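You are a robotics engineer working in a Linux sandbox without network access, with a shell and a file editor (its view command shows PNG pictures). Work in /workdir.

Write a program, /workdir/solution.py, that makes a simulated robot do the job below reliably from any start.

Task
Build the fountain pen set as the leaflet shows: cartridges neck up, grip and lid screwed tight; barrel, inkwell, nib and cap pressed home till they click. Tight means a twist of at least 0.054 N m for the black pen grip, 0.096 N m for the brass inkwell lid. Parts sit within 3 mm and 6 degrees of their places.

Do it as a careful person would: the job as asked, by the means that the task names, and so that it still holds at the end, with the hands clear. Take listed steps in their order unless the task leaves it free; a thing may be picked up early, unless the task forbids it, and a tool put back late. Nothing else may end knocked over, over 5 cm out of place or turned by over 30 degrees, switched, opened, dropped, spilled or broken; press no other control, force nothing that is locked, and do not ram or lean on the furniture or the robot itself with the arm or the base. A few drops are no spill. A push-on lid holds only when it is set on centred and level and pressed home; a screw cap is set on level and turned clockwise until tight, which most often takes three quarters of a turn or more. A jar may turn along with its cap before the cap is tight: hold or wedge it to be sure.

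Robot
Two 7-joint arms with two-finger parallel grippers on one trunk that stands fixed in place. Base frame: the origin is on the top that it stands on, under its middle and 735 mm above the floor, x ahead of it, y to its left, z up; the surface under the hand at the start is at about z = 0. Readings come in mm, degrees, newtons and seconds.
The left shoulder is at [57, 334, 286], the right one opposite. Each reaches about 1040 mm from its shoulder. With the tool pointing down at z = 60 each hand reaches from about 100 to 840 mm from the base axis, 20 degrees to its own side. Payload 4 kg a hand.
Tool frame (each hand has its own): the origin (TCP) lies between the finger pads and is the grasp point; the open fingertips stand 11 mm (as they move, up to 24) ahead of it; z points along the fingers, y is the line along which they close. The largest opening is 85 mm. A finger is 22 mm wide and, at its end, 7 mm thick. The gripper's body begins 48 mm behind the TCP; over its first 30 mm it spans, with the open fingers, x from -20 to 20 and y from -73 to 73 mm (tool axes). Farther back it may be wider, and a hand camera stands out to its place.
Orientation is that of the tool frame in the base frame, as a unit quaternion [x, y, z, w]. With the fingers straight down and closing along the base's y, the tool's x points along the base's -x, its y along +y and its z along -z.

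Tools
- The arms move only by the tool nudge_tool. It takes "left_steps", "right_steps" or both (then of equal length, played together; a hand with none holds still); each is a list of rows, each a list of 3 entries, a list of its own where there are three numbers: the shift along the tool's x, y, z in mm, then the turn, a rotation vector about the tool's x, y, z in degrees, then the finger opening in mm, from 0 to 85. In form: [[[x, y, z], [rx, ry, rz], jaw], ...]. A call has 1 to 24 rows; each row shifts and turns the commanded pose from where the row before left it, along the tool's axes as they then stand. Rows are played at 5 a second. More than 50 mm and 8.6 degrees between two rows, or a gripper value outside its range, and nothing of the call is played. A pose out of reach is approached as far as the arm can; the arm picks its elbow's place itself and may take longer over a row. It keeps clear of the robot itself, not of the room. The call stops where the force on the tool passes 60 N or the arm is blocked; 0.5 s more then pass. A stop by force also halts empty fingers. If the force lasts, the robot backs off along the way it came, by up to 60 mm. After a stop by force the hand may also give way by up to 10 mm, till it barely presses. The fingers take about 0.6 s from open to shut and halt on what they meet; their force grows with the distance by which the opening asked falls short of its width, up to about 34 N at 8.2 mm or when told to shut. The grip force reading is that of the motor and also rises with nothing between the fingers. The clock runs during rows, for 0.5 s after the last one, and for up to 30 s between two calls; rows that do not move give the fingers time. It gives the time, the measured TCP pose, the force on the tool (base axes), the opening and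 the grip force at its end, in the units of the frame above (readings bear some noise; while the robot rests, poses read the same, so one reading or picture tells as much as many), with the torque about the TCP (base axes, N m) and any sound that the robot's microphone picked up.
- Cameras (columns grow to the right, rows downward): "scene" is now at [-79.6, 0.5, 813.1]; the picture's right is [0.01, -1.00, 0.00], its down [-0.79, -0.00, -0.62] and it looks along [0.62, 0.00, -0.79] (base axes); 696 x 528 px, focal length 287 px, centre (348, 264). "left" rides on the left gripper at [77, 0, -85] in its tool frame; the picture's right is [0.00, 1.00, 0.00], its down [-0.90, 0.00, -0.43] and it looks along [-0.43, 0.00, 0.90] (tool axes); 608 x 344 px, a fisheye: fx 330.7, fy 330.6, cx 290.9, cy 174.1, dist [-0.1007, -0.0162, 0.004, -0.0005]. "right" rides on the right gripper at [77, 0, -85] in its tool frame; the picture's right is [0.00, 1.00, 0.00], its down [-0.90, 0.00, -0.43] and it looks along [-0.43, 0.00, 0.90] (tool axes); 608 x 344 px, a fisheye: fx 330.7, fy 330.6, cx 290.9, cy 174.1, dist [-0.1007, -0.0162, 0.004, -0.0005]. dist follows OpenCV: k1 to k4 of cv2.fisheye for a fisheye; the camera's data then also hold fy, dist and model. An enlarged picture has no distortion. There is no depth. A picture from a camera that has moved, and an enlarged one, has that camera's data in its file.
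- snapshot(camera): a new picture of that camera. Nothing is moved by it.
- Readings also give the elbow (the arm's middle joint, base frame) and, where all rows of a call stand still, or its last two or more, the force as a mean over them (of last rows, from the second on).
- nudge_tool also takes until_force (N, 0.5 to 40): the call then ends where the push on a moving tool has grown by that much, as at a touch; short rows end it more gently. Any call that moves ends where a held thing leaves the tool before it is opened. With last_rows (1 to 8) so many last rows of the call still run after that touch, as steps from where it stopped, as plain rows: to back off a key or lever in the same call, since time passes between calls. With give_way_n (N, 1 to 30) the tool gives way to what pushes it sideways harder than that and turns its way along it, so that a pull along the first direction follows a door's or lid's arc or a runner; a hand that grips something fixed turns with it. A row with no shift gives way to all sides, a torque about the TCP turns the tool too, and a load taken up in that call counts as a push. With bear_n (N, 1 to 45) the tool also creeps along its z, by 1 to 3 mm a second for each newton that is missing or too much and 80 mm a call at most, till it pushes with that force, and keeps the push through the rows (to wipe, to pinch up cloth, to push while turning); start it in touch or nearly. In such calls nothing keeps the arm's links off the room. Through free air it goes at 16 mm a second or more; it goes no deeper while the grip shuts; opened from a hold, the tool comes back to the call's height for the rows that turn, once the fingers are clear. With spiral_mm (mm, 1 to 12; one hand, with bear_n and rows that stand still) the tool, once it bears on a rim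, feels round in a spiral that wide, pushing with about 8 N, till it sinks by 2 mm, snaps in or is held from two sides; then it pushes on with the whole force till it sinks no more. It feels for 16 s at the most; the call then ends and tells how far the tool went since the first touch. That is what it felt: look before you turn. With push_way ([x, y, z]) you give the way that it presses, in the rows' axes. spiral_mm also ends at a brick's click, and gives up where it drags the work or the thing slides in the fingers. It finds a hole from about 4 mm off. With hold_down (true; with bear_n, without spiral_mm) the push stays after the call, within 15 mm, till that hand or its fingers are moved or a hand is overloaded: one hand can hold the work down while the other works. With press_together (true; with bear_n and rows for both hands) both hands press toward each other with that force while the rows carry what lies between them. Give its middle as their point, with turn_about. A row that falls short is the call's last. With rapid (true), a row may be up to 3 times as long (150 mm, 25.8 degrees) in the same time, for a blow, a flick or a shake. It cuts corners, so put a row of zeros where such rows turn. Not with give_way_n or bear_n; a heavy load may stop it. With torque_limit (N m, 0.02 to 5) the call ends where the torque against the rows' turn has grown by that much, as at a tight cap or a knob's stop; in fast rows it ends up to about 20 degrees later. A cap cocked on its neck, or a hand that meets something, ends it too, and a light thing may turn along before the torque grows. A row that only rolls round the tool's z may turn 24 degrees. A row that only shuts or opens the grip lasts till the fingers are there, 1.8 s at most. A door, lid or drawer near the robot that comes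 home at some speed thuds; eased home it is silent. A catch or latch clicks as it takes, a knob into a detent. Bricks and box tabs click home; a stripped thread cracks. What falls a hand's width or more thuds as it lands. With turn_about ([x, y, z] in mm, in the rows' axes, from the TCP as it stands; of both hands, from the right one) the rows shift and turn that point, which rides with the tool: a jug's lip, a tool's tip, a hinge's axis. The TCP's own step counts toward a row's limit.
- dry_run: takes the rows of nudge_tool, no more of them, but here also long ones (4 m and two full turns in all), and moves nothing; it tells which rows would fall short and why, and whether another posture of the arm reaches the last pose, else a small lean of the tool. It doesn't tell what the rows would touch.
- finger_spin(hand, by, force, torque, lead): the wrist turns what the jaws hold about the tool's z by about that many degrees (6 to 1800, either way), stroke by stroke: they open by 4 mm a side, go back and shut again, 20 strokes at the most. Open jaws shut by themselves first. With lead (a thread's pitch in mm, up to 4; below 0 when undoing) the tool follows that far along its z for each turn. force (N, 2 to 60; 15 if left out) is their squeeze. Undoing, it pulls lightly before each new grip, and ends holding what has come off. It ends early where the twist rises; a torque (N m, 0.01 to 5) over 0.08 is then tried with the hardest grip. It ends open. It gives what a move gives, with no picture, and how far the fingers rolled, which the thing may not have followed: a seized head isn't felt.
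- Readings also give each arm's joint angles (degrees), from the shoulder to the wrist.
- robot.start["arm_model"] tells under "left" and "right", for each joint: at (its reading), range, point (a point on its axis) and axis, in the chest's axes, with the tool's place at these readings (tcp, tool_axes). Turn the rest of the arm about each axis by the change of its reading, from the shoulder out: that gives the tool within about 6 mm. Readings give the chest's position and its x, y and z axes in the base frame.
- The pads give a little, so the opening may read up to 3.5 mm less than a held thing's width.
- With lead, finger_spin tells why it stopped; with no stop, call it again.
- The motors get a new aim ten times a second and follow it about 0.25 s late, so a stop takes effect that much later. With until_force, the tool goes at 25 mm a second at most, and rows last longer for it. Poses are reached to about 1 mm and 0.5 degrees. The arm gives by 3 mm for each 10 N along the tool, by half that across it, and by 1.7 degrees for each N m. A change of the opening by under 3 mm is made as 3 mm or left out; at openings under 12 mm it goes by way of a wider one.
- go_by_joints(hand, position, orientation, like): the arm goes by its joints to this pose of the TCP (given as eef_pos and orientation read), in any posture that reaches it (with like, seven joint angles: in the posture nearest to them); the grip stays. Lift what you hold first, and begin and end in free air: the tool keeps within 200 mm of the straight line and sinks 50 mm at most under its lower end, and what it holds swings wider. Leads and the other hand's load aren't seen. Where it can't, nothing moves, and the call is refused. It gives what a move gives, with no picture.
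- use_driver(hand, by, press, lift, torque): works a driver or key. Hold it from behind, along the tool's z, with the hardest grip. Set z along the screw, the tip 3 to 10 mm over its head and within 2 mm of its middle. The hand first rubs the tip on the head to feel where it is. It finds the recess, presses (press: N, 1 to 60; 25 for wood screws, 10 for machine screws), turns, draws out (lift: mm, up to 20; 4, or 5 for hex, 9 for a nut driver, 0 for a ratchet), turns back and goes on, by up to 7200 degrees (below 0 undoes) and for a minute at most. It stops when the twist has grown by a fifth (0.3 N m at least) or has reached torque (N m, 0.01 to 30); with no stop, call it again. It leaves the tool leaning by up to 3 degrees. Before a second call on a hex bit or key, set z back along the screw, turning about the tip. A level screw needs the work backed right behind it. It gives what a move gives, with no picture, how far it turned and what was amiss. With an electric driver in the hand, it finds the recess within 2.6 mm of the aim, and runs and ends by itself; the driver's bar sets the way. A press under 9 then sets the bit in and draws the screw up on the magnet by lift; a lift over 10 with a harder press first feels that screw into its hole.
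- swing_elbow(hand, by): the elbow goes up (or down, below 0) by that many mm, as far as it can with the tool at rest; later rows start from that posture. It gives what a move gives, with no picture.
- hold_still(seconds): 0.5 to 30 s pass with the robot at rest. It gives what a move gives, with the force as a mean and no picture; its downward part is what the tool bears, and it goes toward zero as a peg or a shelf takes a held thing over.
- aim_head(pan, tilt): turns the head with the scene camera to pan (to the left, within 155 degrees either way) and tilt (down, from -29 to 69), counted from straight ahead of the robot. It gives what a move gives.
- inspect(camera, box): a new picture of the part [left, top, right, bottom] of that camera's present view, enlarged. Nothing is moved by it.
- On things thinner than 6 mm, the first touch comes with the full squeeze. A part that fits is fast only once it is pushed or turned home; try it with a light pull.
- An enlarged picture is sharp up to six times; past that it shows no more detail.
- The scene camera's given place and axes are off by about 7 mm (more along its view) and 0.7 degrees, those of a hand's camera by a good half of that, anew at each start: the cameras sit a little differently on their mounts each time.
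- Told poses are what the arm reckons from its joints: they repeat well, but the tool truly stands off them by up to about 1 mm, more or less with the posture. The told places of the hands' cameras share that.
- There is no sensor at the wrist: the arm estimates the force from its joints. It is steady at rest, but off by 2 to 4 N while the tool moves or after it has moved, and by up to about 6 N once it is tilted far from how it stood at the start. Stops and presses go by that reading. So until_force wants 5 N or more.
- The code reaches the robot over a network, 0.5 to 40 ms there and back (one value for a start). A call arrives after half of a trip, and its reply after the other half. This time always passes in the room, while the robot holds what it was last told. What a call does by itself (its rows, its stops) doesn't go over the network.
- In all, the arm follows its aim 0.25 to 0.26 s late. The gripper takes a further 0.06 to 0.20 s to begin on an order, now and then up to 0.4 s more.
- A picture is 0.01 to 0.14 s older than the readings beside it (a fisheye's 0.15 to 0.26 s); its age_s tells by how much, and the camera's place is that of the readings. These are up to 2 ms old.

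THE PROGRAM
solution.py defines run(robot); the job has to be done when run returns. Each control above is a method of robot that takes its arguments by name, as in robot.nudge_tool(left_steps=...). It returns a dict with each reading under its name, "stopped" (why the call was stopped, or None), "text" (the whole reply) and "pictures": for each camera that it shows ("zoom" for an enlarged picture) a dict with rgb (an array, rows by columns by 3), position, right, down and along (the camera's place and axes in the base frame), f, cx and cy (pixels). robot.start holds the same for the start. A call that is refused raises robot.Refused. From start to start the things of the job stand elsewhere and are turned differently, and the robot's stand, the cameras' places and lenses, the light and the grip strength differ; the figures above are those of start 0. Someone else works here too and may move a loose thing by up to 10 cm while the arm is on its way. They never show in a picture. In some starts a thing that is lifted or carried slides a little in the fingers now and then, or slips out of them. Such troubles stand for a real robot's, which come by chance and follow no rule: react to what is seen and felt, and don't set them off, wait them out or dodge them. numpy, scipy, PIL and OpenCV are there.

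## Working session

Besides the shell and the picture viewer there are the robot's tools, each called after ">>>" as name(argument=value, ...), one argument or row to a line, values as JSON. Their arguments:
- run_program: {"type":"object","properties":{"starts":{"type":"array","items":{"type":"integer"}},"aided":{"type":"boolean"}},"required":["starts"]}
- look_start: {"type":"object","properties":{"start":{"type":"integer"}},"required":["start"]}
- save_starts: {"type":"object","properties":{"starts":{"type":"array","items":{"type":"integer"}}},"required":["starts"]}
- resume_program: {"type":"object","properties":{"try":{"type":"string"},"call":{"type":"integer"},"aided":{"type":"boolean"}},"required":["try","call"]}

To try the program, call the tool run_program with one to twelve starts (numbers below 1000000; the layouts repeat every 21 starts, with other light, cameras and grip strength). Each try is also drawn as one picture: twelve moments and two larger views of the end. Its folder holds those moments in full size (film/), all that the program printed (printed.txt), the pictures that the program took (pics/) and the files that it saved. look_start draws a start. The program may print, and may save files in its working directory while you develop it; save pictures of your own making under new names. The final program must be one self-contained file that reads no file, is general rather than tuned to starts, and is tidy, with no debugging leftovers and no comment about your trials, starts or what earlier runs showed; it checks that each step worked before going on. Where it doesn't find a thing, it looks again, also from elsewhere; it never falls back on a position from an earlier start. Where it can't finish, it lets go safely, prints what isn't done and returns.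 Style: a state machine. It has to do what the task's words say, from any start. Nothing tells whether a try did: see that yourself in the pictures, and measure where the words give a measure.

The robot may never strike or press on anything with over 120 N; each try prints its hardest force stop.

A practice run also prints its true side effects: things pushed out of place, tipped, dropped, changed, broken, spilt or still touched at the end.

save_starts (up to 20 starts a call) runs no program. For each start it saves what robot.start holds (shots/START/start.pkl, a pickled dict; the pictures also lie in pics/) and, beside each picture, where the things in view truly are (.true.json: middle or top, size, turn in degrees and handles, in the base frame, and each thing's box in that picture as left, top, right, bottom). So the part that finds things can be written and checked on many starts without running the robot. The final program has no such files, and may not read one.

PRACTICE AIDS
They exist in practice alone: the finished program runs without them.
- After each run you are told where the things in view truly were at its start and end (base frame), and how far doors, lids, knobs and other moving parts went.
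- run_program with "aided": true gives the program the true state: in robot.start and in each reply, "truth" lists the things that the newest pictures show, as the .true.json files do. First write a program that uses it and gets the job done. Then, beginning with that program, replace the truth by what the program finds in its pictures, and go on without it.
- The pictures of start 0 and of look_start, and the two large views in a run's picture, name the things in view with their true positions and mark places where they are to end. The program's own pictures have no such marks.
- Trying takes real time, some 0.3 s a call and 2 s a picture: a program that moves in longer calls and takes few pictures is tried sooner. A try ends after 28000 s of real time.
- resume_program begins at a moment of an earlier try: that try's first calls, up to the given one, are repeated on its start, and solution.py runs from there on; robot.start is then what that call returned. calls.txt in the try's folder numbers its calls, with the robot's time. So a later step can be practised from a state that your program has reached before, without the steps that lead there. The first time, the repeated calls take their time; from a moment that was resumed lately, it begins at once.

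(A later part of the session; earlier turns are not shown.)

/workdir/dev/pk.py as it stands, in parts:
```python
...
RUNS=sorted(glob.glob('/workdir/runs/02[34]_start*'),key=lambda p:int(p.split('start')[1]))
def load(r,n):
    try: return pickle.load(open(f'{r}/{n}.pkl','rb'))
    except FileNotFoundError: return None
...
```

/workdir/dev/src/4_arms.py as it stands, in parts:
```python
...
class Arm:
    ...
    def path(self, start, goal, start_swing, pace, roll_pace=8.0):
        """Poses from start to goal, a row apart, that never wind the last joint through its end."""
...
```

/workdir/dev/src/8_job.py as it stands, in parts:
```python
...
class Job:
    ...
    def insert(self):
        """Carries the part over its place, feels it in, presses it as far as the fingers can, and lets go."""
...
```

```bash
cd /workdir/dev/src && cat 7_plans.py
```

```text
# ------------------------------------------------------------------- plans

REACH = (255.0, 720.0)  # of the wrist, from the shoulder
MAX_SWING = 145.0
LEANS = (0, 8, -8, 15, -15)
HEADROOM = 16.0
DETOUR = 6.0  # the cost of first shifting a part to where there is more room
MEETING = vec(350, 0, 0)  # the hands pass things over above this spot


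@dataclass(frozen=True)
class Step:
    """A step of the leaflet. Heights are those of the part's foot, in the stand's frame."""
    part: str
    fastening: str   # "click", "push" or "screw"
    spot: tuple
    clear: float     # above this it is clear of what it goes on
    entered: float   # below this it has surely gone in
    let_go: float
    home: float
    turns: int = 0

    def seat(self, height, turn=0.0):
        return upright((*self.spot, height), turn)


STEPS = [
    Step("barrel", "click", (0, 0), 48, 44, 22, 22),
    Step("cartridge 1", "push", (0, 0), 92, 83, 59, 32),
    Step("grip", "screw", (0, 0), 105, 90.5, 88, 85, turns=3),
    Step("nib", "click", (0, 0), 120, 116, 110, 110),
    Step("cap", "click", (0, 0), 144, 112, 97, 97),
    Step("inkwell", "click", (-58, 0), 21, 18, 13, 13),
    Step("lid", "screw", (-58, 0), 53, 51, 49, 45, turns=2),
    Step("cartridge 2", "push", (58, 17.8), 42, 38, 21, 21),
    Step("cartridge 3", "push", (58, -17.8), 42, 38, 21, 21),
]


@dataclass
class Plan:
    """A pose for a hand, reached straight down from `rise` above it."""
    arm: Arm
    tool: Pose
    cost: float
    width: float = 0.0    # of what comes between the fingers
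    opening: float = 0.0
    rise: float = 0.0
    aside: bool = False

    @property
    def hover(self):
        return self.tool.shifted(self.rise * Z)

    def costlier(self, by):
        return replace(self, cost=self.cost + by)


def cheapest(plans):
    return min(plans, key=lambda plan: plan.cost, default=Plan(None, Pose(), np.inf))


def feasible(plan, purpose):
    if plan.cost == np.inf:
        raise Setback(f"no hand gets into place to {purpose}")
    return plan


@functools.lru_cache
def hand_points(*openings):
    """Points all over the hand, with the fingers at each of the openings."""
    boxes = [(box, 4.0 if k < 6 else 12.0) for opening in openings for k, box in enumerate(hand_boxes(opening))]
    return np.vstack([grid(*(np.linspace(low, high, int((high - low) / spacing) + 2) for low, high in box))
                      for box, spacing in dict.fromkeys(boxes)])


def crowding(relief, tool, *openings):
    """The cost of how near the hand comes to things."""
    points = hand_points(*openings)
    lift = np.where(points[:, 2] < -40, 3.0, 0.3)
    points = tool.place(points)
    for margin, cost in ((12, 0.0), (8, 0.4), (4, 1.2), (2, 4.0)):
        if np.all(points[:, 2] - lift > relief.under(points, margin)):
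            return cost
    return np.inf


def hands_meet(one, its_opening, other, other_opening):
    points = one.local(other.place(hand_points(other_opening)))[:, None]
    spans = vec(*hand_boxes(its_opening))
    margins = np.where(np.arange(len(spans)) < 6, 1.5, 10.0)[:, None]
    return ((points > spans[..., 0] - margins) & (points < spans[..., 1] + margins)).all(-1).any()


def strain(arm, tool):
    """The cost of how near a pose comes to the arm's limits."""
    reach, swing = np.linalg.norm(arm.to_wrist(tool)), abs(arm.swing(tool))
    if not REACH[0] <= reach <= REACH[1] or swing > MAX_SWING:
        return np.inf
    return (max(0.0, REACH[0] + 35 - reach, reach - REACH[1] + 60) / 45) ** 2 + (swing / 130) ** 4


def leant(tips, heading, lean, width):
    """The tool's pose with the fingertips' middle at a point, leant about the line along which they close."""
    tool = pointing_down(tips, heading)
    tool = tool.turned(lean * tool.axes[:, 1])
    return tool.shifted(-fingertip(width) * tool.axes[:, 2])


def droop(lean):
    """How far a leaning fingertip's lower corner is below its middle."""
    return 11 * abs(np.sin(np.radians(lean)))


def lean_cost(lean):
    return (lean / 11) ** 2


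@functools.lru_cache
def from_above(pinch, width, headings, leans=LEANS):
    """Tool poses in an upright part's frame, each with its cost."""
    return [(leant((pinch + droop(lean)) * Z, heading, lean, width), lean_cost(lean))
            for heading in headings for lean in leans]


def grasps_by_top(name, part=Pose()):
    """Grasps from which a part can be put in, each as the tool's pose, the width held and a cost."""
    kind = kind_of(name)
    return [(part @ tool, kind.width, cost + (name == "cap") * (heading_and_lean(tool)[0] / 60) ** 2)
            for tool, cost in from_above(kind.pinch, kind.width, kind.headings)]


def grasps_at(spot, headings, width, floor):
    """Grasps that reach as far below a spot as the floor allows."""
    grasps = []
    for heading, lean in itertools.product(headings, LEANS):
        depth = min(8.0, spot[2] - floor - 1.2 - droop(lean))
        tool = leant(spot, heading, lean, width)
        if depth > 0.5:
            grasps.append((tool.shifted(depth * tool.axes[:, 2]), width, lean_cost(lean)))
    return grasps


def floor_under(kind, part, relief):
    return max(relief.under(middle_of(kind.shape, part)), part.place(kind.shape.corners)[:, 2].min())


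def grasps_by_foot(kind, part, relief, waist=None):
    """Grasps of a part that lies or is upside down; they leave its top free for the other hand."""
    waist = kind.waist if waist is None else waist
    if part.tilt > 150:
        return grasps_at(part.place((waist + 3) * Z), [part.spun(turn).yaw for turn in kind.headings], kind.width, -np.inf)
    along = bearing(part.axes[:, 2])
    return grasps_at(part.place(waist * Z), (along, along + 180), kind.width, floor_under(kind, part, relief))


def grasps_anyhow(kind, part, relief):
    """Grasps that will do to shift a part: anywhere along it, or by its two ends."""
    length, middle = kind.shape.length, middle_of(kind.shape, part)
    if part.tilt < 30:
        return [(part @ tool, kind.width, cost) for tool, cost in from_above(kind.pinch, kind.width, kind.headings)]
    grasps = [(tool, width, cost + abs(waist - length / 2) / 20) for waist in np.linspace(-4, length + 4, 9)
              for tool, width, cost in grasps_by_foot(kind, part, relief, waist)]
    across = bearing(part.axes[:, 2]) + 90
    for offset in (-7, 0, 7) if part.tilt < 150 and kind.shape is not NIB else ():
        grasps += [(tool, width, cost + 1 + abs(offset) / 7) for tool, width, cost in grasps_at(
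            middle + offset * level(across), (across, across + 180), length, floor_under(kind, part, relief))]
    return grasps


class Planner:
    """Chooses hands and their poses."""

    def __init__(self, world, arms):
        self.world, self.arms = world, arms
        self.failed = []  # poses that a hand didn't get to or on with

    def other(self, arm):
        return self.arms[arm is self.arms[0]]

    def rate(self, arm, tool, width, rise, relief, gaps=(8, 5, 3)):
        """A plan for a pose, with the fingers as far open beside a width as there is room for."""
        cost = strain(arm, tool) + strain(arm, tool.shifted(rise * Z))
        if cost == np.inf:
            return Plan(arm, tool, cost)
        distance, angle = apart(arm.tool.at_height(0), tool.at_height(0))
        cost += 0.4 * min(1.0, distance / 10) + 0.3 * min(1.0, angle / 15)
        cost += 2.0 * sum(other is arm and near(pose, tool, 40, 40) for other, pose in self.failed)
        return cheapest(Plan(arm, tool, cost + (gaps[0] - gap) / 5 + crowding(relief, tool, width, width + 2 * gap),
                             width, min(85.0, width + 2 * gap), rise) for gap in gaps)

    def seating(self, step):
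        """A function that plans, for an arm and the part's pose in its hand, where to put the part in."""
        kind, relief, known = kind_of(step.part), self.world.relief(self.world.column(step.spot)), {}
        seats = [self.world.stand @ step.seat(step.let_go, turn) for turn in np.arange(0, 360, kind.symmetry or 15)]

        def plan(arm, part):
            plans = []
            for tool in (seat @ part.inverse() for seat in seats):
                key = arm, *np.round(tool.axes.ravel(), 2)
                if key not in known:
                    known[key] = self.rate(arm, tool, kind.width, step.clear + HEADROOM - step.let_go, relief, gaps=(4,))
                plans.append(known[key])
            return cheapest(plans)

        return plan

    def pick(self, step):
        """Where to grasp a loose part so that it can go on to its place, or else to somewhere with more room."""
        kind, part = kind_of(step.part), self.world.loose[step.part]
        relief, seating = self.world.relief([step.part]), self.seating(step)
        top = part.place(kind.shape.corners)[:, 2].max()

        def rated(arm, grasps):
            return [self.rate(arm, tool, width, max(40.0, top + HEADROOM + fingertip(0) - tool.origin[2]), relief).costlier(cost)
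                    for tool, width, cost in grasps]

        plans = []
        for arm in self.arms:
            if part.tilt < 30:
                plans += [plan.costlier(seating(arm, plan.tool.inverse() @ part).cost)
                          for plan in rated(arm, grasps_by_top(step.part, part)) if plan.cost < np.inf]
            else:
                onward = min(seating(self.other(arm), tool.inverse()).cost + cost for tool, _, cost in grasps_by_top(step.part))
                plans += [plan.costlier(onward) for plan in rated(arm, grasps_by_foot(kind, part, relief))]
        if cheapest(plans).cost > DETOUR and not self.world.racked(step.part):
            plans += [replace(plan.costlier(DETOUR), aside=True) for arm in self.arms
                      for plan in rated(arm, grasps_anyhow(kind, part, relief))]
        return feasible(cheapest(plans), f"pick up the {step.part}")

    def passing(self, hold, step, meeting=None):
        """The giving hand's pose, unless that is settled, and the plan for the hand that takes the part by its top."""
        kind, giver, taker = kind_of(hold.name), hold.arm, self.other(hold.arm)
        relief, seating = self.world.relief(), self.seating(step)
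        toward = taker.side * Y
        lean = unit(np.cross(-Z, toward)) * np.clip(hold.slant / 2, 40, 90)
        heading = bearing(toward if hold.part.axes[0, 2] > 0 else -toward)
        options = []
        for offer in [meeting] if meeting else [pointing_down(MEETING + z * Z, heading, lean) for z in range(130, 280, 35)]:
            cost = strain(giver, offer) + crowding(relief, offer, kind.width + 16) + offer.origin[2] / 100
            for tool, _, extra in grasps_by_top(hold.name, offer @ hold.part):
                plan = self.rate(taker, tool, kind.width, 0.0, relief, gaps=(8,)).costlier(cost + extra)
                if plan.cost < np.inf and not hands_meet(offer, kind.width + 16, tool, plan.opening):
                    options.append((offer, plan.costlier(seating(taker, tool.inverse() @ offer @ hold.part).cost)))
        offer, plan = min(options, key=lambda option: option[1].cost, default=(None, cheapest([])))
        return offer, feasible(plan, f"take over the {hold.name}")

    def at_part(self, name, pinch, width, headings=ALL_ROUND, leans=LEANS, gap=5):
        """Plans for the fingertips at a height on a built-in part once it is home, for both arms and all headings."""
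        step = next(step for step in STEPS if step.part == name)
        part, relief = self.world.stand @ step.seat(step.home), self.world.relief(self.world.column(step.spot))
        rise = max(0.0, self.world.top_at(step.spot) + HEADROOM - part.origin[2] - pinch)
        return [self.rate(arm, part @ tool, width, rise, relief, (gap,)).costlier(cost)
                for arm in self.arms for tool, cost in from_above(pinch, width, headings, leans)]

    def strokes(self, step):
        """The plan for the middle of the screwing strokes, and how far they turn to each side of it."""
        plans = self.at_part(step.part, kind_of(step.part).pinch, kind_of(step.part).width, leans=(0,))
        options = []
        for ring in (plans[:len(ALL_ROUND)], plans[len(ALL_ROUND):]):
            for middle, half in itertools.product(range(len(ring)), range(1, 6)):
                worst = max(ring[(middle + k) % len(ring)].cost for k in range(-half, half + 1))
                options.append((replace(ring[middle], cost=worst + 6 / half), 15.0 * half))
        plan, half = min(options, key=lambda option: option[0].cost)
        return feasible(plan, f"screw the {step.part}"), half

    def free_spot(self, hold):
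        """Where to set a held part down on the board, well away from everything."""
        shape, relief, board = kind_of(hold.name).shape, self.world.relief(), self.world.board
        plans = []
        for spot in board.place(grid(range(-320, 321, 40), range(-100, 101, 40), (0,))):
            room = sum(relief.under(spot, margin) <= BOARD_TOP + 1 for margin in (30, 50, 70))
            tool = pointing_down(spot, bearing(spot - hold.arm.shoulder))
            tool = tool.shifted((BOARD_TOP - (tool @ hold.part).place(shape.corners)[:, 2].min()) * Z)
            if room:
                plan = self.rate(hold.arm, tool, hold.arm.width, shape.span + HEADROOM, relief)
                plans.append(plan.costlier(np.linalg.norm(spot - board.origin) / 200 - 2 * room))
        return feasible(cheapest(plans), f"set down the {hold.name}")

    def route(self, arm, goal, hold):
        """Poses that lead up, across and down to a goal, no higher than it takes to clear everything."""
        relief, start, points = self.world.relief(), arm.tool, hand_points(round(arm.width), round(arm.jaw))
        if hold and hold.arm is arm:
            points = np.vstack([points, hold.part.place(kind_of(hold.name).shape.skin)])
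        cruise = 0.0
        for pose in [start, *arm.path(start, goal, arm.swing(start), 12.0)]:
            placed, wrist = pose.place(points), arm.to_wrist(pose)
            over_things = (relief.under(placed, 10) + HEADROOM - 4 - placed[:, 2]).max()
            over_shoulder = np.sqrt(max(0.0, REACH[0] ** 2 - wrist[:2] @ wrist[:2])) - abs(wrist[2])
            cruise = max(cruise, pose.origin[2] + max(over_things, over_shoulder if over_shoulder > 0 else -np.inf))
        up = [start.at_height(cruise)] if cruise > start.origin[2] + 1 else []
        over = [goal.at_height(cruise)] if cruise > goal.origin[2] + 1 else []
        return [*up, *over, goal]
```

```bash
cd /workdir/dev/src && cat 8_job.py; cat ../tplan.py ../lay.py
```

```text
# --------------------------------------------------------------------- job

MAX_SETBACKS = 7    # for one step
TOUCH = 7.0         # the force that ends a feeling move
BUMP = 12.0         # the force that ends a move close by things
GIVE = 0.3          # how far the arm gives for each newton
GRIP_TWIST, LID_TWIST = 0.07, 0.25


class State(enum.Enum):
    ORIENT = enum.auto()
    SURVEY = enum.auto()
    SWEEP = enum.auto()
    PICK = enum.auto()
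    SET_DOWN = enum.auto()
    HAND_OVER = enum.auto()
    INSERT = enum.auto()
    PUSH = enum.auto()
    SCREW = enum.auto()
    SQUARE = enum.auto()
    CHECK = enum.auto()
    RECOVER = enum.auto()
    FINISH = enum.auto()
    DONE = enum.auto()


class Job:
    """The state machine: each state has a method of its name that returns the next state."""

    def __init__(self, robot):
        self.link, self.world = Link(robot), World()
        self.arms = [Arm(self.link, "left"), Arm(self.link, "right")]
        self.eyes, self.planner = Eyes(self.link, self.world), Planner(self.world, self.arms)
        self.steps = list(STEPS)
        self.hold = None
        self.oriented = self.fastened = False
        self.turned = 0.0
        self.setbacks = 0

    def run(self):
        state = State.ORIENT
        while state is not State.DONE:
            try:
                state = getattr(self, state.name.lower())()
            except Setback as setback:
                print(f"{state.name}: {setback}")
                self.setbacks += 1
                state = State.RECOVER if self.setbacks <= MAX_SETBACKS else State.FINISH

    @property
    def step(self):
        return self.steps[0]

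    def onward(self):
        """The state that takes the present step on from where it stands."""
        if self.hold and self.hold.aside:
            return State.SET_DOWN
        if self.hold:
            return State.HAND_OVER if self.hold.slant > 45 else State.INSERT
        if self.step.part not in self.world.built:
            return State.PICK
        if not self.fastened:
            return State.SCREW if self.step.fastening == "screw" else State.PUSH
        return State.CHECK

    def missing(self):
        known = [*self.world.loose, *self.world.built, *self.held()]
        return [name for name in ("stand", self.step.part) if name not in known]

    def held(self):
        return [self.hold.name] if self.hold else []

    # States

    def orient(self):
        """Finds the board, and checks the cameras against the fingers and against each other."""
        for arm in self.arms:
            arm.unfold()
        self.eyes.find_board()
        racks, expected, seen = ("pen rack", "cartridge rack"), [], []
        for arm, rack in zip(self.arms, racks):
            expected.append(self.world.fixed[rack][1].origin)
            heading = bearing(expected[-1] - arm.shoulder)
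            self.travel(arm, pointing_down(expected[-1], heading).at_height(215), 85.0)
            seen.append(self.eyes.calibrate(arm, rack))
        turn = wrap(bearing(seen[1] - seen[0]) - bearing(expected[1] - expected[0]))
        board = self.world.board.turned(turn * Z, np.mean(expected, 0))
        self.eyes.move_board(board.shifted(np.mean(seen, 0) - np.mean(expected, 0)))
        self.oriented = True
        return State.SURVEY

    def survey(self):
        """With both hands out of the way, looks over the board from the head."""
        for arm in self.arms:
            self.park(arm)
        self.eyes.survey(self.held())
        return State.SWEEP if self.missing() else self.onward()

    def sweep(self):
        """Looks for what is missing from elsewhere: with the hands' cameras, from beyond the board."""
        for arm in [arm for arm in self.arms if not (self.hold and self.hold.arm is arm)]:
            for along in (300, 0):
                spot = self.world.board.place((-arm.side * along, 0, 0))
                self.travel(arm, pointing_down(spot + 70 * X, 0).at_height(280), 85.0)
                self.eyes.scan(arm, spot, self.missing())
                if not self.missing():
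                    return self.onward()
        raise Setback(f"the {self.missing()[0]} is nowhere in sight")

    def pick(self):
        """Goes over the part, looks at it, grasps it and lifts it."""
        name = self.step.part
        plan = self.planner.pick(self.step)
        for _ in range(3):
            self.travel(plan.arm, plan.hover, plan.opening)
            self.eyes.sight(plan.arm, name)
            plan = self.planner.pick(self.step)
            if near(plan.arm.tool.at_height(0), plan.tool.at_height(0), 5, 8):
                break
        else:
            self.travel(plan.arm, plan.hover, plan.opening)
        arm = plan.arm
        self.descend(plan, plan.tool)
        part = self.world.loose.pop(name)
        self.grasp(plan)
        self.hold = Hold(arm, name, plan.tool.inverse() @ part, plan.aside)
        if arm.shift(20 * Z, pace=5, until_force=25):
            self.expect_held()
            self.hold = None
            raise Setback(f"the {name} is stuck")
        self.go(arm, plan.hover, pace=15)
        return self.onward()

    def set_down(self):
        """Sets the held part down where the board is free."""
        hold, plan = self.hold, self.planner.free_spot(self.hold)
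        self.travel(hold.arm, plan.hover)
        hold.arm.move(plan.tool.shifted(8 * Z), pace=10)
        hold.arm.move(plan.tool.shifted(-1.5 * Z), pace=2, until_force=TOUCH)
        self.expect_held()
        self.hold, self.world.loose[hold.name] = None, plan.tool @ hold.part
        hold.arm.set_jaw(plan.opening)
        hold.arm.shift(plan.rise * Z)
        return State.SURVEY

    def hand_over(self):
        """Holds out a part that was picked up lying, and takes it by its top with the other hand."""
        hold, kind = self.hold, kind_of(self.hold.name)
        giver = hold.arm
        offer, _ = self.planner.passing(hold, self.step)
        self.travel(giver, offer)
        self.eyes.in_hand(self.eyes.from_hand(giver, around(giver.tool.place(15 * Z), kind.shape.span)), hold)
        offer = giver.tool
        for look in range(4):
            _, plan = self.planner.passing(hold, self.step, offer)
            taker, back = plan.arm, -plan.tool.axes[:, 2]
            ready = plan.tool.shifted((kind.shape.length - kind.pinch + HEADROOM) * back)
            if near(taker.tool, ready, 5, 6):
                break
            taker.jaw = plan.opening
            self.go(taker, *([] if look else self.planner.route(taker, ready.shifted(70 * back), None)), ready)
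            self.eyes.offered(taker, hold, offer)
        if taker.move(ready.shifted(-4 * back), plan.tool, pace=5, until_force=BUMP):
            self.planner.failed.append((taker, plan.tool))
            raise Setback(f"the {taker.name} hand met something on its way to the {hold.name}")
        self.expect_held()
        self.grasp(plan)
        giver.set_jaw(giver.width + 16)
        self.hold = Hold(taker, hold.name, plan.tool.inverse() @ offer @ hold.part)
        giver.shift(-60 * offer.axes[:, 2])
        self.park(giver)
        return State.INSERT

    def insert(self):
        """Carries the part over its place, feels it in, presses it as far as the fingers can, and lets go."""
        step, hold = self.step, self.hold
        arm = hold.arm
        plan = feasible(self.planner.seating(step)(arm, hold.part), f"put in the {step.part}")
        turn = (self.world.stand.inverse() @ plan.tool @ hold.part).yaw
        turn -= wrap(turn, kind_of(step.part).symmetry or 15)
        self.travel(arm, plan.hover)
        for _ in range(3):
            tool_at = self.aim(turn)
            idle = arm.upthrust
            if self.feel_in(tool_at):
                break
            self.go(arm, arm.tool.at_height(plan.hover.origin[2]), pace=10)
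        else:
            self.planner.failed.append((arm, plan.tool))
            raise Setback(f"the {step.part} doesn't go in")
        self.fastened, self.turned = False, 0.0
        if step.fastening != "screw":
            self.fastened = self.press(arm, tool_at(step.let_go).origin[2], idle, step.let_go == step.home)
        self.world.built[step.part] = step.seat(step.home if self.fastened else self.foot_height())
        self.hold = None
        self.let_go(plan)
        return self.onward()

    def push(self):
        """Presses the part home: on its top with the shut fingertips, but the nib by its collar."""
        step, kind = self.step, kind_of(self.step.part)
        by_collar = step.part == "nib"
        plans = (self.planner.at_part(step.part, kind.pinch, kind.width) if by_collar
                 else self.planner.at_part(step.part, kind.shape.length, 0.0, gap=0))
        plan = feasible(cheapest(plans), f"press the {step.part} home")
        arm, home = plan.arm, self.approach(plan)
        proud, idle = max(0.0, self.world.built[step.part].origin[2] - step.home), arm.upthrust
        self.descend(plan, home.shifted((proud + 5 * (not by_collar)) * Z))
        if by_collar:
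            self.grasp(plan)
        self.link.sounds.clear()
        arm.move(home, pace=2, until_force=TOUCH)
        self.fastened = self.press(arm, home.origin[2], idle)
        self.world.built[step.part] = step.seat(step.home + (0 if self.fastened else arm.tool.origin[2] - home.origin[2]))
        self.let_go(plan)
        if not self.fastened:
            raise Setback(f"the {step.part} doesn't go home")
        return State.CHECK

    def screw(self):
        """Runs the part down its thread stroke by stroke, then twists it till it has twice proved tight."""
        step = self.step
        plan, half = self.planner.strokes(step)
        arm, home = plan.arm, self.approach(plan)
        whole = 360.0 * step.turns

        def start():
            return home.turned(half * Z).shifted(max(0.0, 1 - self.turned / whole) * (step.let_go - step.home) * Z)

        self.descend(plan, start())
        while self.turned < whole - 60:
            angle = min(2 * half, whole - 55 - self.turned)
            self.grasp(plan, plan.width - 2)
            arm.roll(angle, 15, sink=angle / whole * (step.let_go - step.home))
            self.turned += angle
            arm.set_jaw(plan.opening)
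            self.go(arm, start(), roll_pace=20)
        proofs = 0
        for _ in range(16):
            proofs = proofs + 1 if self.twist(plan, min(40.0, 2 * half)) else 0
            arm.set_jaw(plan.opening)
            if proofs == 2:
                break
            self.go(arm, start(), roll_pace=20)
        self.fastened = proofs == 2
        self.world.built[step.part] = step.seat(step.home)
        self.let_go(plan)
        if not self.fastened:
            raise Setback(f"the {step.part} doesn't get tight")
        return State.SQUARE if step.part == "grip" else State.CHECK

    def square(self):
        """Turns the barrel back to the middle of its play in the socket, which the screwing took up."""
        kind = kind_of("barrel")
        plan = feasible(cheapest(self.planner.at_part("barrel", 57.0, kind.width, kind.headings, (0,))), "square the barrel")
        self.descend(plan, self.approach(plan).turned(-4 * Z))
        self.grasp(plan)
        plan.arm.roll(-7, 2)
        self.let_go(plan)
        return State.CHECK

    def check(self):
        """Sees that the part sits where it should, and goes on to the next step."""
        step = self.step
        plans = self.planner.at_part(step.part, kind_of(step.part).shape.length + HEADROOM, 20.0)
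        self.approach(feasible(cheapest(plans), f"look at the {step.part}"))
        proud = self.world.built[step.part].origin[2] - step.home
        if proud > (1.8 if step.fastening == "screw" else 6.0):
            self.fastened = False
            raise Setback(f"the {step.part} stands {proud:.1f} mm proud")
        self.world.built[step.part] = step.seat(step.home)
        print(f"The {step.part} is in place.")
        self.steps.pop(0)
        self.setbacks = 0
        self.planner.failed.clear()
        return State.SURVEY if self.steps else State.FINISH

    def recover(self):
        """Frees the empty hands from whatever they were at."""
        if not self.oriented:
            return State.ORIENT
        for arm in self.arms:
            if not (self.hold and self.hold.arm is arm) and not near(arm.tool, arm.rest, 10, 10):
                arm.set_jaw(min(85.0, max(arm.jaw, arm.width + 8 * (arm.jaw < arm.width - 1))))
                arm.shift(-45 * arm.tool.axes[:, 2], until_force=25)
                self.park(arm)
        return State.SURVEY

    def finish(self):
        """Sets down what is still held, takes the hands clear and tells what isn't done."""
        for action in [self.set_down] * bool(self.hold) + [functools.partial(self.park, arm) for arm in self.arms]:
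            try:
                action()
            except Setback as setback:
                print(f"FINISH: {setback}")
        print("Not done: " + ", ".join(step.part for step in self.steps) if self.steps else "The pen set is built.")
        return State.DONE

    # Actions

    def go(self, arm, *goals, **options):
        """Moves through free air, and sees that the hand got there and still has what it held."""
        for stretch in (goals, goals[-1:]):
            stopped = arm.move(*stretch, **options)
            self.expect_held()
            if stopped:
                break
            if near(arm.tool, goals[-1], 3, 2):
                return
        self.planner.failed.append((arm, goals[-1]))
        raise Setback(f"the {arm.name} hand didn't get to its goal: {stopped or 'it fell short'}")

    def travel(self, arm, goal, opening=None):
        self.park(self.planner.other(arm))
        arm.jaw = arm.jaw if opening is None else opening
        self.go(arm, *self.planner.route(arm, goal, self.hold))

    def park(self, arm):
        if not near(arm.tool, arm.rest, 10, 10):
            self.go(arm, *self.planner.route(arm, arm.rest, self.hold))

    def descend(self, plan, tool):
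        """Lines the hand up over a pose and lowers it there, with the fingers as the plan has them."""
        arm = plan.arm
        arm.jaw = plan.opening
        stopped = arm.move(tool.at_height(arm.tool.origin[2] - 4), tool, pace=5, until_force=BUMP)
        if stopped and not near(arm.tool, tool, 2.5, 3):
            self.planner.failed.append((arm, plan.tool))
            raise Setback(f"the {arm.name} hand met something on its way down")

    def grasp(self, plan, jaw=0.0):
        if not -3.6 < plan.arm.set_jaw(jaw) - plan.width < 4:
            raise Setback(f"the fingers closed to {plan.arm.width:.0f} mm instead of {plan.width:.0f}")

    def expect_held(self):
        if self.hold and self.hold.arm.width < 3:
            name, self.hold = self.hold.name, None
            raise Setback(f"the {name} slipped out of the fingers")

    def let_go(self, plan):
        plan.arm.set_jaw(plan.opening)
        plan.arm.shift((self.world.top_at(self.step.spot) + HEADROOM + fingertip(0) - plan.arm.tool.origin[2]) * Z)

    def approach(self, plan):
        """Goes over the step's part on the stand and looks; returns the plan's pose, corrected by what is seen."""
        believed = self.world.stand @ self.step.seat(0)
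        self.travel(plan.arm, plan.hover, plan.opening)
        seen = self.eyes.seated(plan.arm, self.step)
        if seen is None:
            del self.world.built[self.step.part]
            raise Setback(f"the {self.step.part} isn't on the stand")
        return upright(seen.origin, self.world.stand.yaw).at_height(believed.origin[2]) @ believed.inverse() @ plan.tool

    def aim(self, turn):
        """Lines the held part up over its place; returns the tool's pose as a function of the part's height."""
        step, hold = self.step, self.hold
        arm, shape = hold.arm, kind_of(step.part).shape

        def tool_at(height):
            return frame @ step.seat(height, turn) @ hold.part.inverse()

        for _ in range(3):
            mouth = self.world.stand.place((*step.spot, step.entered))
            picture = self.eyes.from_hand(arm, np.vstack([around(mouth, 50), (arm.tool @ hold.part).place(shape.corners)]))
            part = self.eyes.in_hand(picture, hold)
            host = self.eyes.host(picture.screened([(shape, part)], mouth, 100), step)
            frame = self.world.stand.shifted((host.place((*step.spot, step.entered))
                                              - self.world.stand.place((*step.spot, step.entered))) * (1, 1, 0))
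            if near(arm.tool, tool_at(step.clear + HEADROOM), 3, 2):
                break
            self.go(arm, tool_at(step.clear + HEADROOM), pace=10)
        return tool_at

    def foot_height(self):
        return self.world.stand.local((self.hold.arm.tool @ self.hold.part).origin)[2]

    def feel_in(self, tool_at):
        """Lowers the held part till it bears; if that is on a rim, feels round for the hole. Tells whether it is in."""
        step, arm = self.step, self.hold.arm
        self.link.sounds.clear()
        arm.move(tool_at(step.clear + 4), pace=6)
        arm.move(tool_at(step.let_go - 1.5), pace=2, until_force=TOUCH)
        self.expect_held()
        if self.foot_height() > step.entered:
            arm.play([arm.row()] * 3, bear_n=10, spiral_mm=3, push_way=(-Z @ arm.tool.axes).tolist())
            self.expect_held()
        return self.foot_height() <= step.entered

    def press(self, arm, goal, idle, to_home=True):
        """Pushes down harder step by step till the part clicks or bottoms, then eases off. Tells whether it is home."""
        clicks = self.step.fastening == "click"
        limit, lowest = 48.0 if clicks else 22.0, goal - (2.5 if to_home else 0.0)
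        for _ in range(25):
            push, height = arm.upthrust - idle, arm.tool.origin[2]
            if clicks and self.link.heard("snap") or push > limit or height < lowest + 0.5:
                break
            arm.shift(-min(3.0, (limit + 4 - push) * GIVE) * Z, pace=1.5)
        if push > 5:
            arm.shift((push - 2) * GIVE * Z)
        bottomed = to_home and push > limit and height < goal + (0.7 if clicks else 3.0)
        return clicks and self.link.heard("snap") or bottomed

    def twist(self, plan, angle):
        """Turns the step's part on by an angle at most; tells whether the twist rose to more than is asked for."""
        if self.step.part == "grip":
            stopped = self.link.call("finger_spin", hand=plan.arm.name, by=angle, force=25, torque=GRIP_TWIST)["stopped"]
        else:
            self.grasp(plan)
            stopped = plan.arm.roll(angle, 3, torque_limit=LID_TWIST)
        return "torque" in (stopped or "")


def run(robot):
    Job(robot).run()
from lib import *
import time
from lay import truth
class FArm(Arm):
    @property
    def tool(s): return s.rest
    width=30
def world_of(s):
    T=truth(s); b=T['board']; w=World(); w.lay_board(upright(b['centre'][:2]+[9],b['yaw']),upright(T['leaflet']['centre'][:2]+[0],T['leaflet']['yaw']))
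    for n in('stand','inkwell','lid','cap','grip'): w.loose[n]=tpose(n,T[n])
    return w
def d(p): 
    h,l=heading_and_lean(p.tool); return '%s%.0f/%.0f(%.1f)'%(p.arm.name[0].upper(),p.arm.swing(p.tool),np.linalg.norm(l),p.cost)
def plan_all(w):
    A=[FArm(None,'left'),FArm(None,'right')]; P=Planner(w,A); out=[]
    for st in STEPS:
        try:
            p=P.pick(st); part=w.loose.pop(st.part); h=Hold(p.arm,st.part,p.tool.inverse()@part); o=st.part[:3]+' '+d(p)+('g%.0f'%((p.opening-p.width)/2))
            if p.aside: q=P.free_spot(h); w.loose[st.part]=q.tool@h.part; p=P.pick(st); part=w.loose.pop(st.part); h=Hold(p.arm,st.part,p.tool.inverse()@part); o+=' ASIDE '+d(p)+'!'*p.aside
            if h.slant>45:
                off,q=P.passing(h,st); o+='>z%.0f '%off.origin[2]+d(q); h=Hold(q.arm,st.part,q.tool.inverse()@off@h.part)
            q=feasible(P.seating(st)(h.arm,h.part),'seat'); o+='>'+d(q); w.built[st.part]=st.seat(st.let_go)
            if st.turns: q,half=P.strokes(st); o+=' s%.0f'%half+d(q)
            elif st.part!='nib': feasible(cheapest(P.at_part(st.part,kind_of(st.part).shape.length,0.,gap=0)),'push')
            if st.part=='grip': feasible(cheapest(P.at_part('barrel',57.,15.,kind_of('barrel').headings,(0,))),'square')
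        except Setback as e: o='**%s**'%e; w.loose.pop(st.part,None)
        w.built[st.part]=st.seat(st.home); out.append(o)
    return out
if __name__=='__main__':
  for s in map(int,sys.argv[1:]) if len(sys.argv)>1 else range(20):
    t0=time.time()
    try: w=world_of(s)
    except KeyError as e: print(s,'no',e); continue
    print(s,' | '.join(plan_all(w)),'%.0fs'%(time.time()-t0),flush=True)
import json,numpy as np
def truth(s):
    T={}
    for c in('scene','left','right'):
        try: t=json.load(open(f'/workdir/shots/{s}/pics/000_{c}.true.json'))['things']
        except Exception: continue
        for o in t:
            k=o['name'].split()[-1]
            if k=='cartridge':
                T.setdefault(k,[]); 
                if all(o['centre']!=q['centre'] for q in T[k]): T[k].append(o)
            else: T[k]=o
    return T
if __name__=='__main__':
  L=np.array([57,334]);R=np.array([57,-334])
  for s in range(20):
    T=truth(s); st=T['stand']; c=np.array(st['centre'][:2]); a=np.radians(st['yaw']); u=np.array([np.cos(a),np.sin(a)])
    f=lambda p:'%3d/%3d'%(np.linalg.norm(p-L),np.linalg.norm(p-R))
    g=lambda k:f(np.array(T[k]['centre'][:2])) if k in T else '   -   '
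    print('%2d'%s,'stand',c,'%4d'%st['yaw'],f(c),'hold',f(c+58*u),'pock',f(c-58*u),'grip',g('grip'),'cap',g('cap'),'ink',g('inkwell'),'lid',g('lid'),'bar',g('barrel'),'leaf x',T['leaflet']['centre'][0])
```

```bash
cd /workdir && cat dev/lib.py dev/log.py dev/pk.py dev/mont.py; ls runs | tail -5; ls runs/024_start1 runs/024_start1/pics | head -30; head -c 1500 runs/024_start1/pics/$(ls runs/024_start1/pics | grep true | head -1)
```

```text
import glob,sys
sys.path.insert(0,'/workdir/dev')
from pk import *
for _f in sorted(glob.glob('/workdir/dev/src/[0-9]_*.py')): exec(compile(open(_f).read(),_f,'exec'))
np.set_printoptions(precision=2,suppress=True,linewidth=220)
_a=np.radians(25.5); MNT=Pose((76.9,-.1,-84.45),np.array([[0,1,0],[-np.cos(_a),0,-np.sin(_a)],[-np.sin(_a),0,np.cos(_a)]]).T)
def told(d): return Pose(d['position'],Rotation.from_matrix(np.column_stack([d['right'],d['down'],d['along']])).as_matrix())
def draw(d,pic,items,size=None,col=(0,255,0)):
    k=2; im=cv2.resize(d['rgb'],None,fx=k,fy=k,interpolation=cv2.INTER_CUBIC); P=[]
    for sh,po in items:
        pts,_=pic.outline(sh,po); u=(pic.project(po.place(pts))+.5)*k-.5; P.append(u)
        for a in u: cv2.circle(im,(int(round(a[0]*8)),int(round(a[1]*8))),10,col,-1,cv2.LINE_AA,3)
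    if size and len(np.vstack(P)):
        P=np.vstack(P); c=(P.min(0)+P.max(0))/2; h=(P.max(0)-P.min(0)).max()*.6+10
        M=np.array([[1,0,h-c[0]],[0,1,h-c[1]]])*size/(2*h); im=cv2.warpAffine(cv2.GaussianBlur(im,(0,0),max(.1,h/size*.7)),M,(size,size),flags=cv2.INTER_LINEAR)
    return im
def tpose(name,o):
    c=np.array(o['centre'],float); z0=o['foot_top_z'][0]
    if name=='grip' and o['tilt']>45:
        p=lying(c,o['yaw']); p=p.turned(np.cross(Z,level(o['yaw']))*(o['tilt']-90)); return Pose(c-17.5*p.axes[:,2],p.axes)
    if name=='cap' and o['tilt']>45:
        p=lying(c,o['yaw']-90); p=Pose(c,np.column_stack([level(o['yaw']),np.cross(p.axes[:,2],level(o['yaw'])),p.axes[:,2]])); return Pose(c-27*p.axes[:,2]-p.axes[:,0],p.axes)
    return upright([c[0],c[1],z0],o['yaw'])
def bundle(make,p0,sp,pics,poses,give,reaches=(2,1.2,.8,.6,.5,.5),frames=None,verbose=True):
    """make(p)->shape whose solids' corners are linear in p; edge points are tied to the solids by finite differences"""
    p=np.array(p0,float); sp=np.array(sp,float); poses=list(poses); starts=list(poses); ch=np.zeros((len(pics),6))
    for reach in reaches:
        sh=make(p); alts=[make(p+1e-3*e) for e in np.eye(len(p))]
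        H=np.diag(1/sp**2); b=-(p-p0)/sp**2; keep=[]; allr=[]
        for k,pic in enumerate(pics):
            fr=np.eye(3) if frames is None else frames[k]; ab=starts[k].place(sh.length/2*Z)
            mv=lambda c: starts[k].turned(fr@(c[3:]*give[3:]),ab).shifted(fr@(c[:3]*give[:3]))
            po=mv(ch[k]); eye=po.local(pic.camera.origin); pts,n=pic.outline(sh,po)
            if len(pts)<20: keep.append(None); continue
            u=pic.project(po.place(pts)); R=max(1.5,reach*pic.scale(ab)); off,w=pic.crossings(u,n,R); w=w/(1+(off/(.25*R))**2)/(.25*R)**2*60/len(pts); allr+=list(np.abs(off)/pic.scale(ab))
            Jp=np.zeros((len(pts),len(p)))
            for j,a in enumerate(alts):
                if isinstance(sh,Wire): q=a.points[[np.argmin(np.linalg.norm(sh.points-x,axis=1)) for x in pts]]; dq=q-pts
                else:
                    dq=np.zeros_like(pts); best=np.full(len(pts),1e9)
                    for s0,s1 in zip(sh.solids,a.solids):
                        A0=np.vstack([s0.foot,s0.top,s0.foot]); B0=np.vstack([np.roll(s0.foot,-1,0),np.roll(s0.top,-1,0),s0.top]); A1=np.vstack([s1.foot,s1.top,s1.foot]); B1=np.vstack([np.roll(s1.foot,-1,0),np.roll(s1.top,-1,0),s1.top])
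                        key=(k,id(s0))
                        if key not in _c:
                            t=np.clip(((pts[:,None]-A0)*(B0-A0)).sum(-1)/((B0-A0)**2).sum(-1),0,1); dd=np.linalg.norm(A0+t[...,None]*(B0-A0)-pts[:,None],axis=-1); i=dd.argmin(1); _c[key]=(i,t[np.arange(len(i)),i][:,None],dd.min(1))
                        i,t,dd=_c[key]; m=dd<best-1e-9; best[m]=dd[m]; dq[m]=((A1-A0)[i]*(1-t)+(B1-B0)[i]*t)[m]
                Jp[:,j]=((pic.project(po.place(pts+dq))-u)*n).sum(1)/1e-3
            _c.clear()
            Jc=np.column_stack([((pic.project(mv(ch[k]+1e-3*e).place(pts))-u)*n).sum(1)/1e-3 for e in np.eye(6)])
            Hc=Jc.T@(w[:,None]*Jc)+np.eye(6); bc=Jc.T@(w*off)-ch[k]; Hx=Jp.T@(w[:,None]*Jc); S=Hx@np.linalg.inv(Hc)
            H+=Jp.T@(w[:,None]*Jp)-S@Hx.T; b+=Jp.T@(w*off)-S@bc; keep.append((Hc,bc,Hx,mv))
        dp=np.linalg.solve(H,b); p=p+dp
        for k,e in enumerate(keep):
            if e: ch[k]+=np.linalg.solve(e[0],e[1]-e[2].T@dp); fr=np.eye(3) if frames is None else frames[k]; poses[k]=starts[k].turned(fr@(ch[k][3:]*give[3:]),starts[k].place(sh.length/2*Z)).shifted(fr@(ch[k][:3]*give[:3]))
    if verbose: print(p,'\n +-',np.sqrt(np.diag(np.linalg.inv(H))),'med res %.3f'%np.median(allr))
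    return p,poses
_c={}
import pickle
from PIL import Image
np.set_printoptions(precision=1,suppress=True,linewidth=200)
class Log:
    def __init__(s,link): s.l=link; s.T={}; s.up(link.readings); s.sc=link.readings['pictures']['scene']
    def up(s,r):
        for o in r.get('truth') or []:
            k=o['name'].split()[-1]
            if k=='cartridge': s.T.setdefault('carts',{})[round(o['centre'][1]/20)]=o
            s.T[k]=o
        s.tl=r.get('truth'); return r
    def zoom(s,cam,box,name):
        r=s.up(s.l.call('inspect',camera=cam,box=[int(b) for b in box])); d=dict(r['pictures']['zoom']); d['truth']=s.tl; d['cam']=cam; d['T']=dict(s.T)
        d['reading']={k:v for k,v in s.l.readings.items() if k not in('pictures','text','arm_model')}
        pickle.dump(d,open(name+'.pkl','wb')); return d
    def at(s,arm,P,half,name):
        time.sleep(.6); q=arm.tool.local(P)-[77,0,-85]; c=np.array([[0,1,0],[-.903,0,-.43],[-.43,0,.903]])@q
        r=np.hypot(c[0],c[1]); t=np.arctan2(r,c[2]); td=t*(1-.1007*t**2-.0162*t**4); u=np.array([290.9,174.1])+330.7*td*c[:2]/max(r,1e-9); hh=half/np.linalg.norm(q)*330.7
        return s.zoom(arm.name,[max(0,u[0]-hh),max(0,u[1]-hh),min(608,u[0]+hh),min(344,u[1]+hh)],name)
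import pickle,glob,sys,numpy as np,cv2
RUNS=sorted(glob.glob('/workdir/runs/02[34]_start*'),key=lambda p:int(p.split('start')[1]))
def load(r,n):
    try: return pickle.load(open(f'{r}/{n}.pkl','rb'))
    except FileNotFoundError: return None
def sheet(ims,cols,out='/tmp/a.png',maxw=1900):
    h=max(i.shape[0] for i in ims); w=max(i.shape[1] for i in ims); rows=-(-len(ims)//cols)
    m=np.zeros((h*rows,w*cols,3),np.uint8)
    for k,i in enumerate(ims): m[k//cols*h:k//cols*h+i.shape[0],k%cols*w:k%cols*w+i.shape[1]]=i if i.ndim==3 else i[...,None]
    if m.shape[1]>maxw: m=cv2.resize(m,(maxw,int(m.shape[0]*maxw/m.shape[1])),interpolation=cv2.INTER_AREA)
    cv2.imwrite(out,m[...,::-1])
import sys
from PIL import Image
cols=int(sys.argv[1]); ims=[Image.open(f).convert('RGB') for f in sys.argv[2:]]
w=max(i.width for i in ims); h=max(i.height for i in ims)
m=Image.new('RGB',(w*cols,h*((len(ims)+cols-1)//cols)))
for k,i in enumerate(ims): m.paste(i,((k%cols)*w,(k//cols)*h))
if m.width>1900: m=m.resize((1900,int(m.height*1900/m.width)),Image.LANCZOS)
m.save('/tmp/a.png')
024_start4
024_start5
024_start6
024_start7
024_start8
runs/024_start1:
b0.pkl
b1.pkl
b2.pkl
b3.pkl
b4.pkl
b5.pkl
b_pre.pkl
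barrel_far.pkl
barrel_near.pkl
cal_left.pkl
cal_right.pkl
calls.txt
cap_far.pkl
cap_near.pkl
cart_far.pkl
cart_near.pkl
film
film.png
grip_far.pkl
grip_near.pkl
inkwell_far.pkl
inkwell_near.pkl
lid_far.pkl
lid_near.pkl
nib_far.pkl
nib_near.pkl
pics
printed.txt
scene.pklhead: error reading 'runs/024_start1/pics/': Is a directory
```

```bash
cd /workdir && ls runs/024_start1/pics | head; cat runs/024_start1/pics/$(ls runs/024_start1/pics | grep json | head -1) | head -c 900; head -20 runs/024_start1/calls.txt | cut -c1-200; python3 -c "
import sys; sys.path.insert(0,'dev')
from pk import *
d=load(RUNS[0],'b2'); print(d.keys()); 
for o in d['truth']: print(o)
"
```

```text
000_left.json
000_left.png
000_right.json
000_right.png
000_scene.json
000_scene.png
006_scene.json
006_scene.png
007_zoom.json
007_zoom.png
{"position": [408.9, 243.6, 420.4], "right": [0.0029, 1.0, -0.0015], "down": [0.9033, -0.0019, 0.429], "along": [0.429, -0.0026, -0.9033], "f": 330.7, "cx": 290.9, "cy": 174.1, "fy": 330.6, "dist": [-0.1007, -0.0162, 0.004, -0.0005], "model": "fisheye", "age_s": 0.175}1 6.5 s go_by_joints
2 12.3 s go_by_joints
3 13.4 s aim_head
4 13.9 s snapshot
5 14.0 s inspect
6 14.1 s inspect
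7 18.9 s nudge_tool
8 19.6 s inspect
9 21.1 s nudge_tool
10 21.8 s inspect
11 22.6 s nudge_tool
12 23.2 s inspect
13 28.1 s nudge_tool
14 32.0 s nudge_tool
15 32.6 s inspect
16 34.2 s nudge_tool
17 34.8 s inspect
18 35.8 s nudge_tool
19 36.4 s inspect
20 39.8 s nudge_tool
dict_keys(['position', 'right', 'down', 'along', 'f', 'cx', 'cy', 'age_s', 'rgb', 'truth', 'cam', 'T', 'reading'])
{'name': 'green marble stand', 'centre': [237.0, 92.0, 33.0], 'size': [184.0, 84.0, 48.0], 'yaw': -77.0, 'tilt': 0, 'foot_top_z': [9.0, 57.0]}
{'name': 'ink cartridge', 'centre': [235.0, -207.0, 46.0], 'size': [7.0, 7.0, 73.0], 'yaw': -90.0, 'tilt': 0, 'foot_top_z': [9.0, 82.0]}
{'name': 'ink cartridge', 'centre': [235.0, -252.0, 46.0], 'size': [7.0, 7.0, 73.0], 'yaw': -90.0, 'tilt': 0, 'foot_top_z': [9.0, 82.0]}
{'name': 'ink cartridge', 'centre': [235.0, -297.0, 46.0], 'size': [7.0, 7.0, 73.0], 'yaw': -90.0, 'tilt': 0, 'foot_top_z': [9.0, 82.0]}
{'name': 'six-sided pen barrel', 'centre': [300.0, -80.0, 152.0], 'size': [15.0, 17.0, 70.0], 'yaw': -150.0, 'tilt': 1, 'foot_top_z': [117.0, 187.0]}
{'name': 'black pen grip', 'centre': [270.0, -139.0, 16.0], 'size': [14.0, 14.0, 35.0], 'yaw': 109.0, 'tilt': 94, 'foot_top_z': [7.0, 24.0]}
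{'name': 'gold pen nib', 'centre': [375.0, 130.0, 30.0], 'size': [8.0, 8.0, 34.0], 'yaw': -90.0, 'tilt': 0, 'foot_top_z': [13.0, 47.0]}
{'name': 'peach pen cap', 'centre': [265.0, 259.0, 17.0], 'size': [18.0, 16.0, 54.0], 'yaw': -131.0, 'tilt': 90, 'foot_top_z': [9.0, 25.0]}
{'name': 'blue inkwell', 'centre': [430.0, -54.0, 29.0], 'size': [42.0, 42.0, 40.0], 'yaw': 37.0, 'tilt': 0, 'foot_top_z': [9.0, 49.0]}
{'name': 'brass inkwell lid', 'centre': [354.0, -349.0, 16.0], 'size': [32.0, 32.0, 13.0], 'yaw': 99.0, 'tilt': 0, 'foot_top_z': [9.0, 22.0]}
{'name': 'cream craft board', 'centre': [305.0, -50.0, 12.0], 'size': [760.0, 300.0, 23.0], 'yaw': -90.0, 'tilt': 0, 'foot_top_z': [0.0, 23.0]}
{'name': 'pen set leaflet', 'centre': [572.0, -50.0, 133.0], 'size': [420.0, 193.0, 265.0], 'yaw': -90.0, 'tilt': 0, 'foot_top_z': [0.0, 265.0]}
{'name': 'orange t-shirt', 'centre': [211.0, 537.0, 38.0], 'corners': [[270.0, 432.0, 7.0], [259.0, 620.0, 7.0], [146.0, 644.0, 7.0], [141.0, 514.0, 10.0]], 'top_z': 132.0, 'own_corners': [[138.0, 537.0, 1.0], [210.0, 551.0, 1.0], [264.0, 444.0, 1.0], [162.0, 622.0, 1.0]], 'lies_open': 0.19, 'neck': [290.0, 528.0, 7.0]}
```

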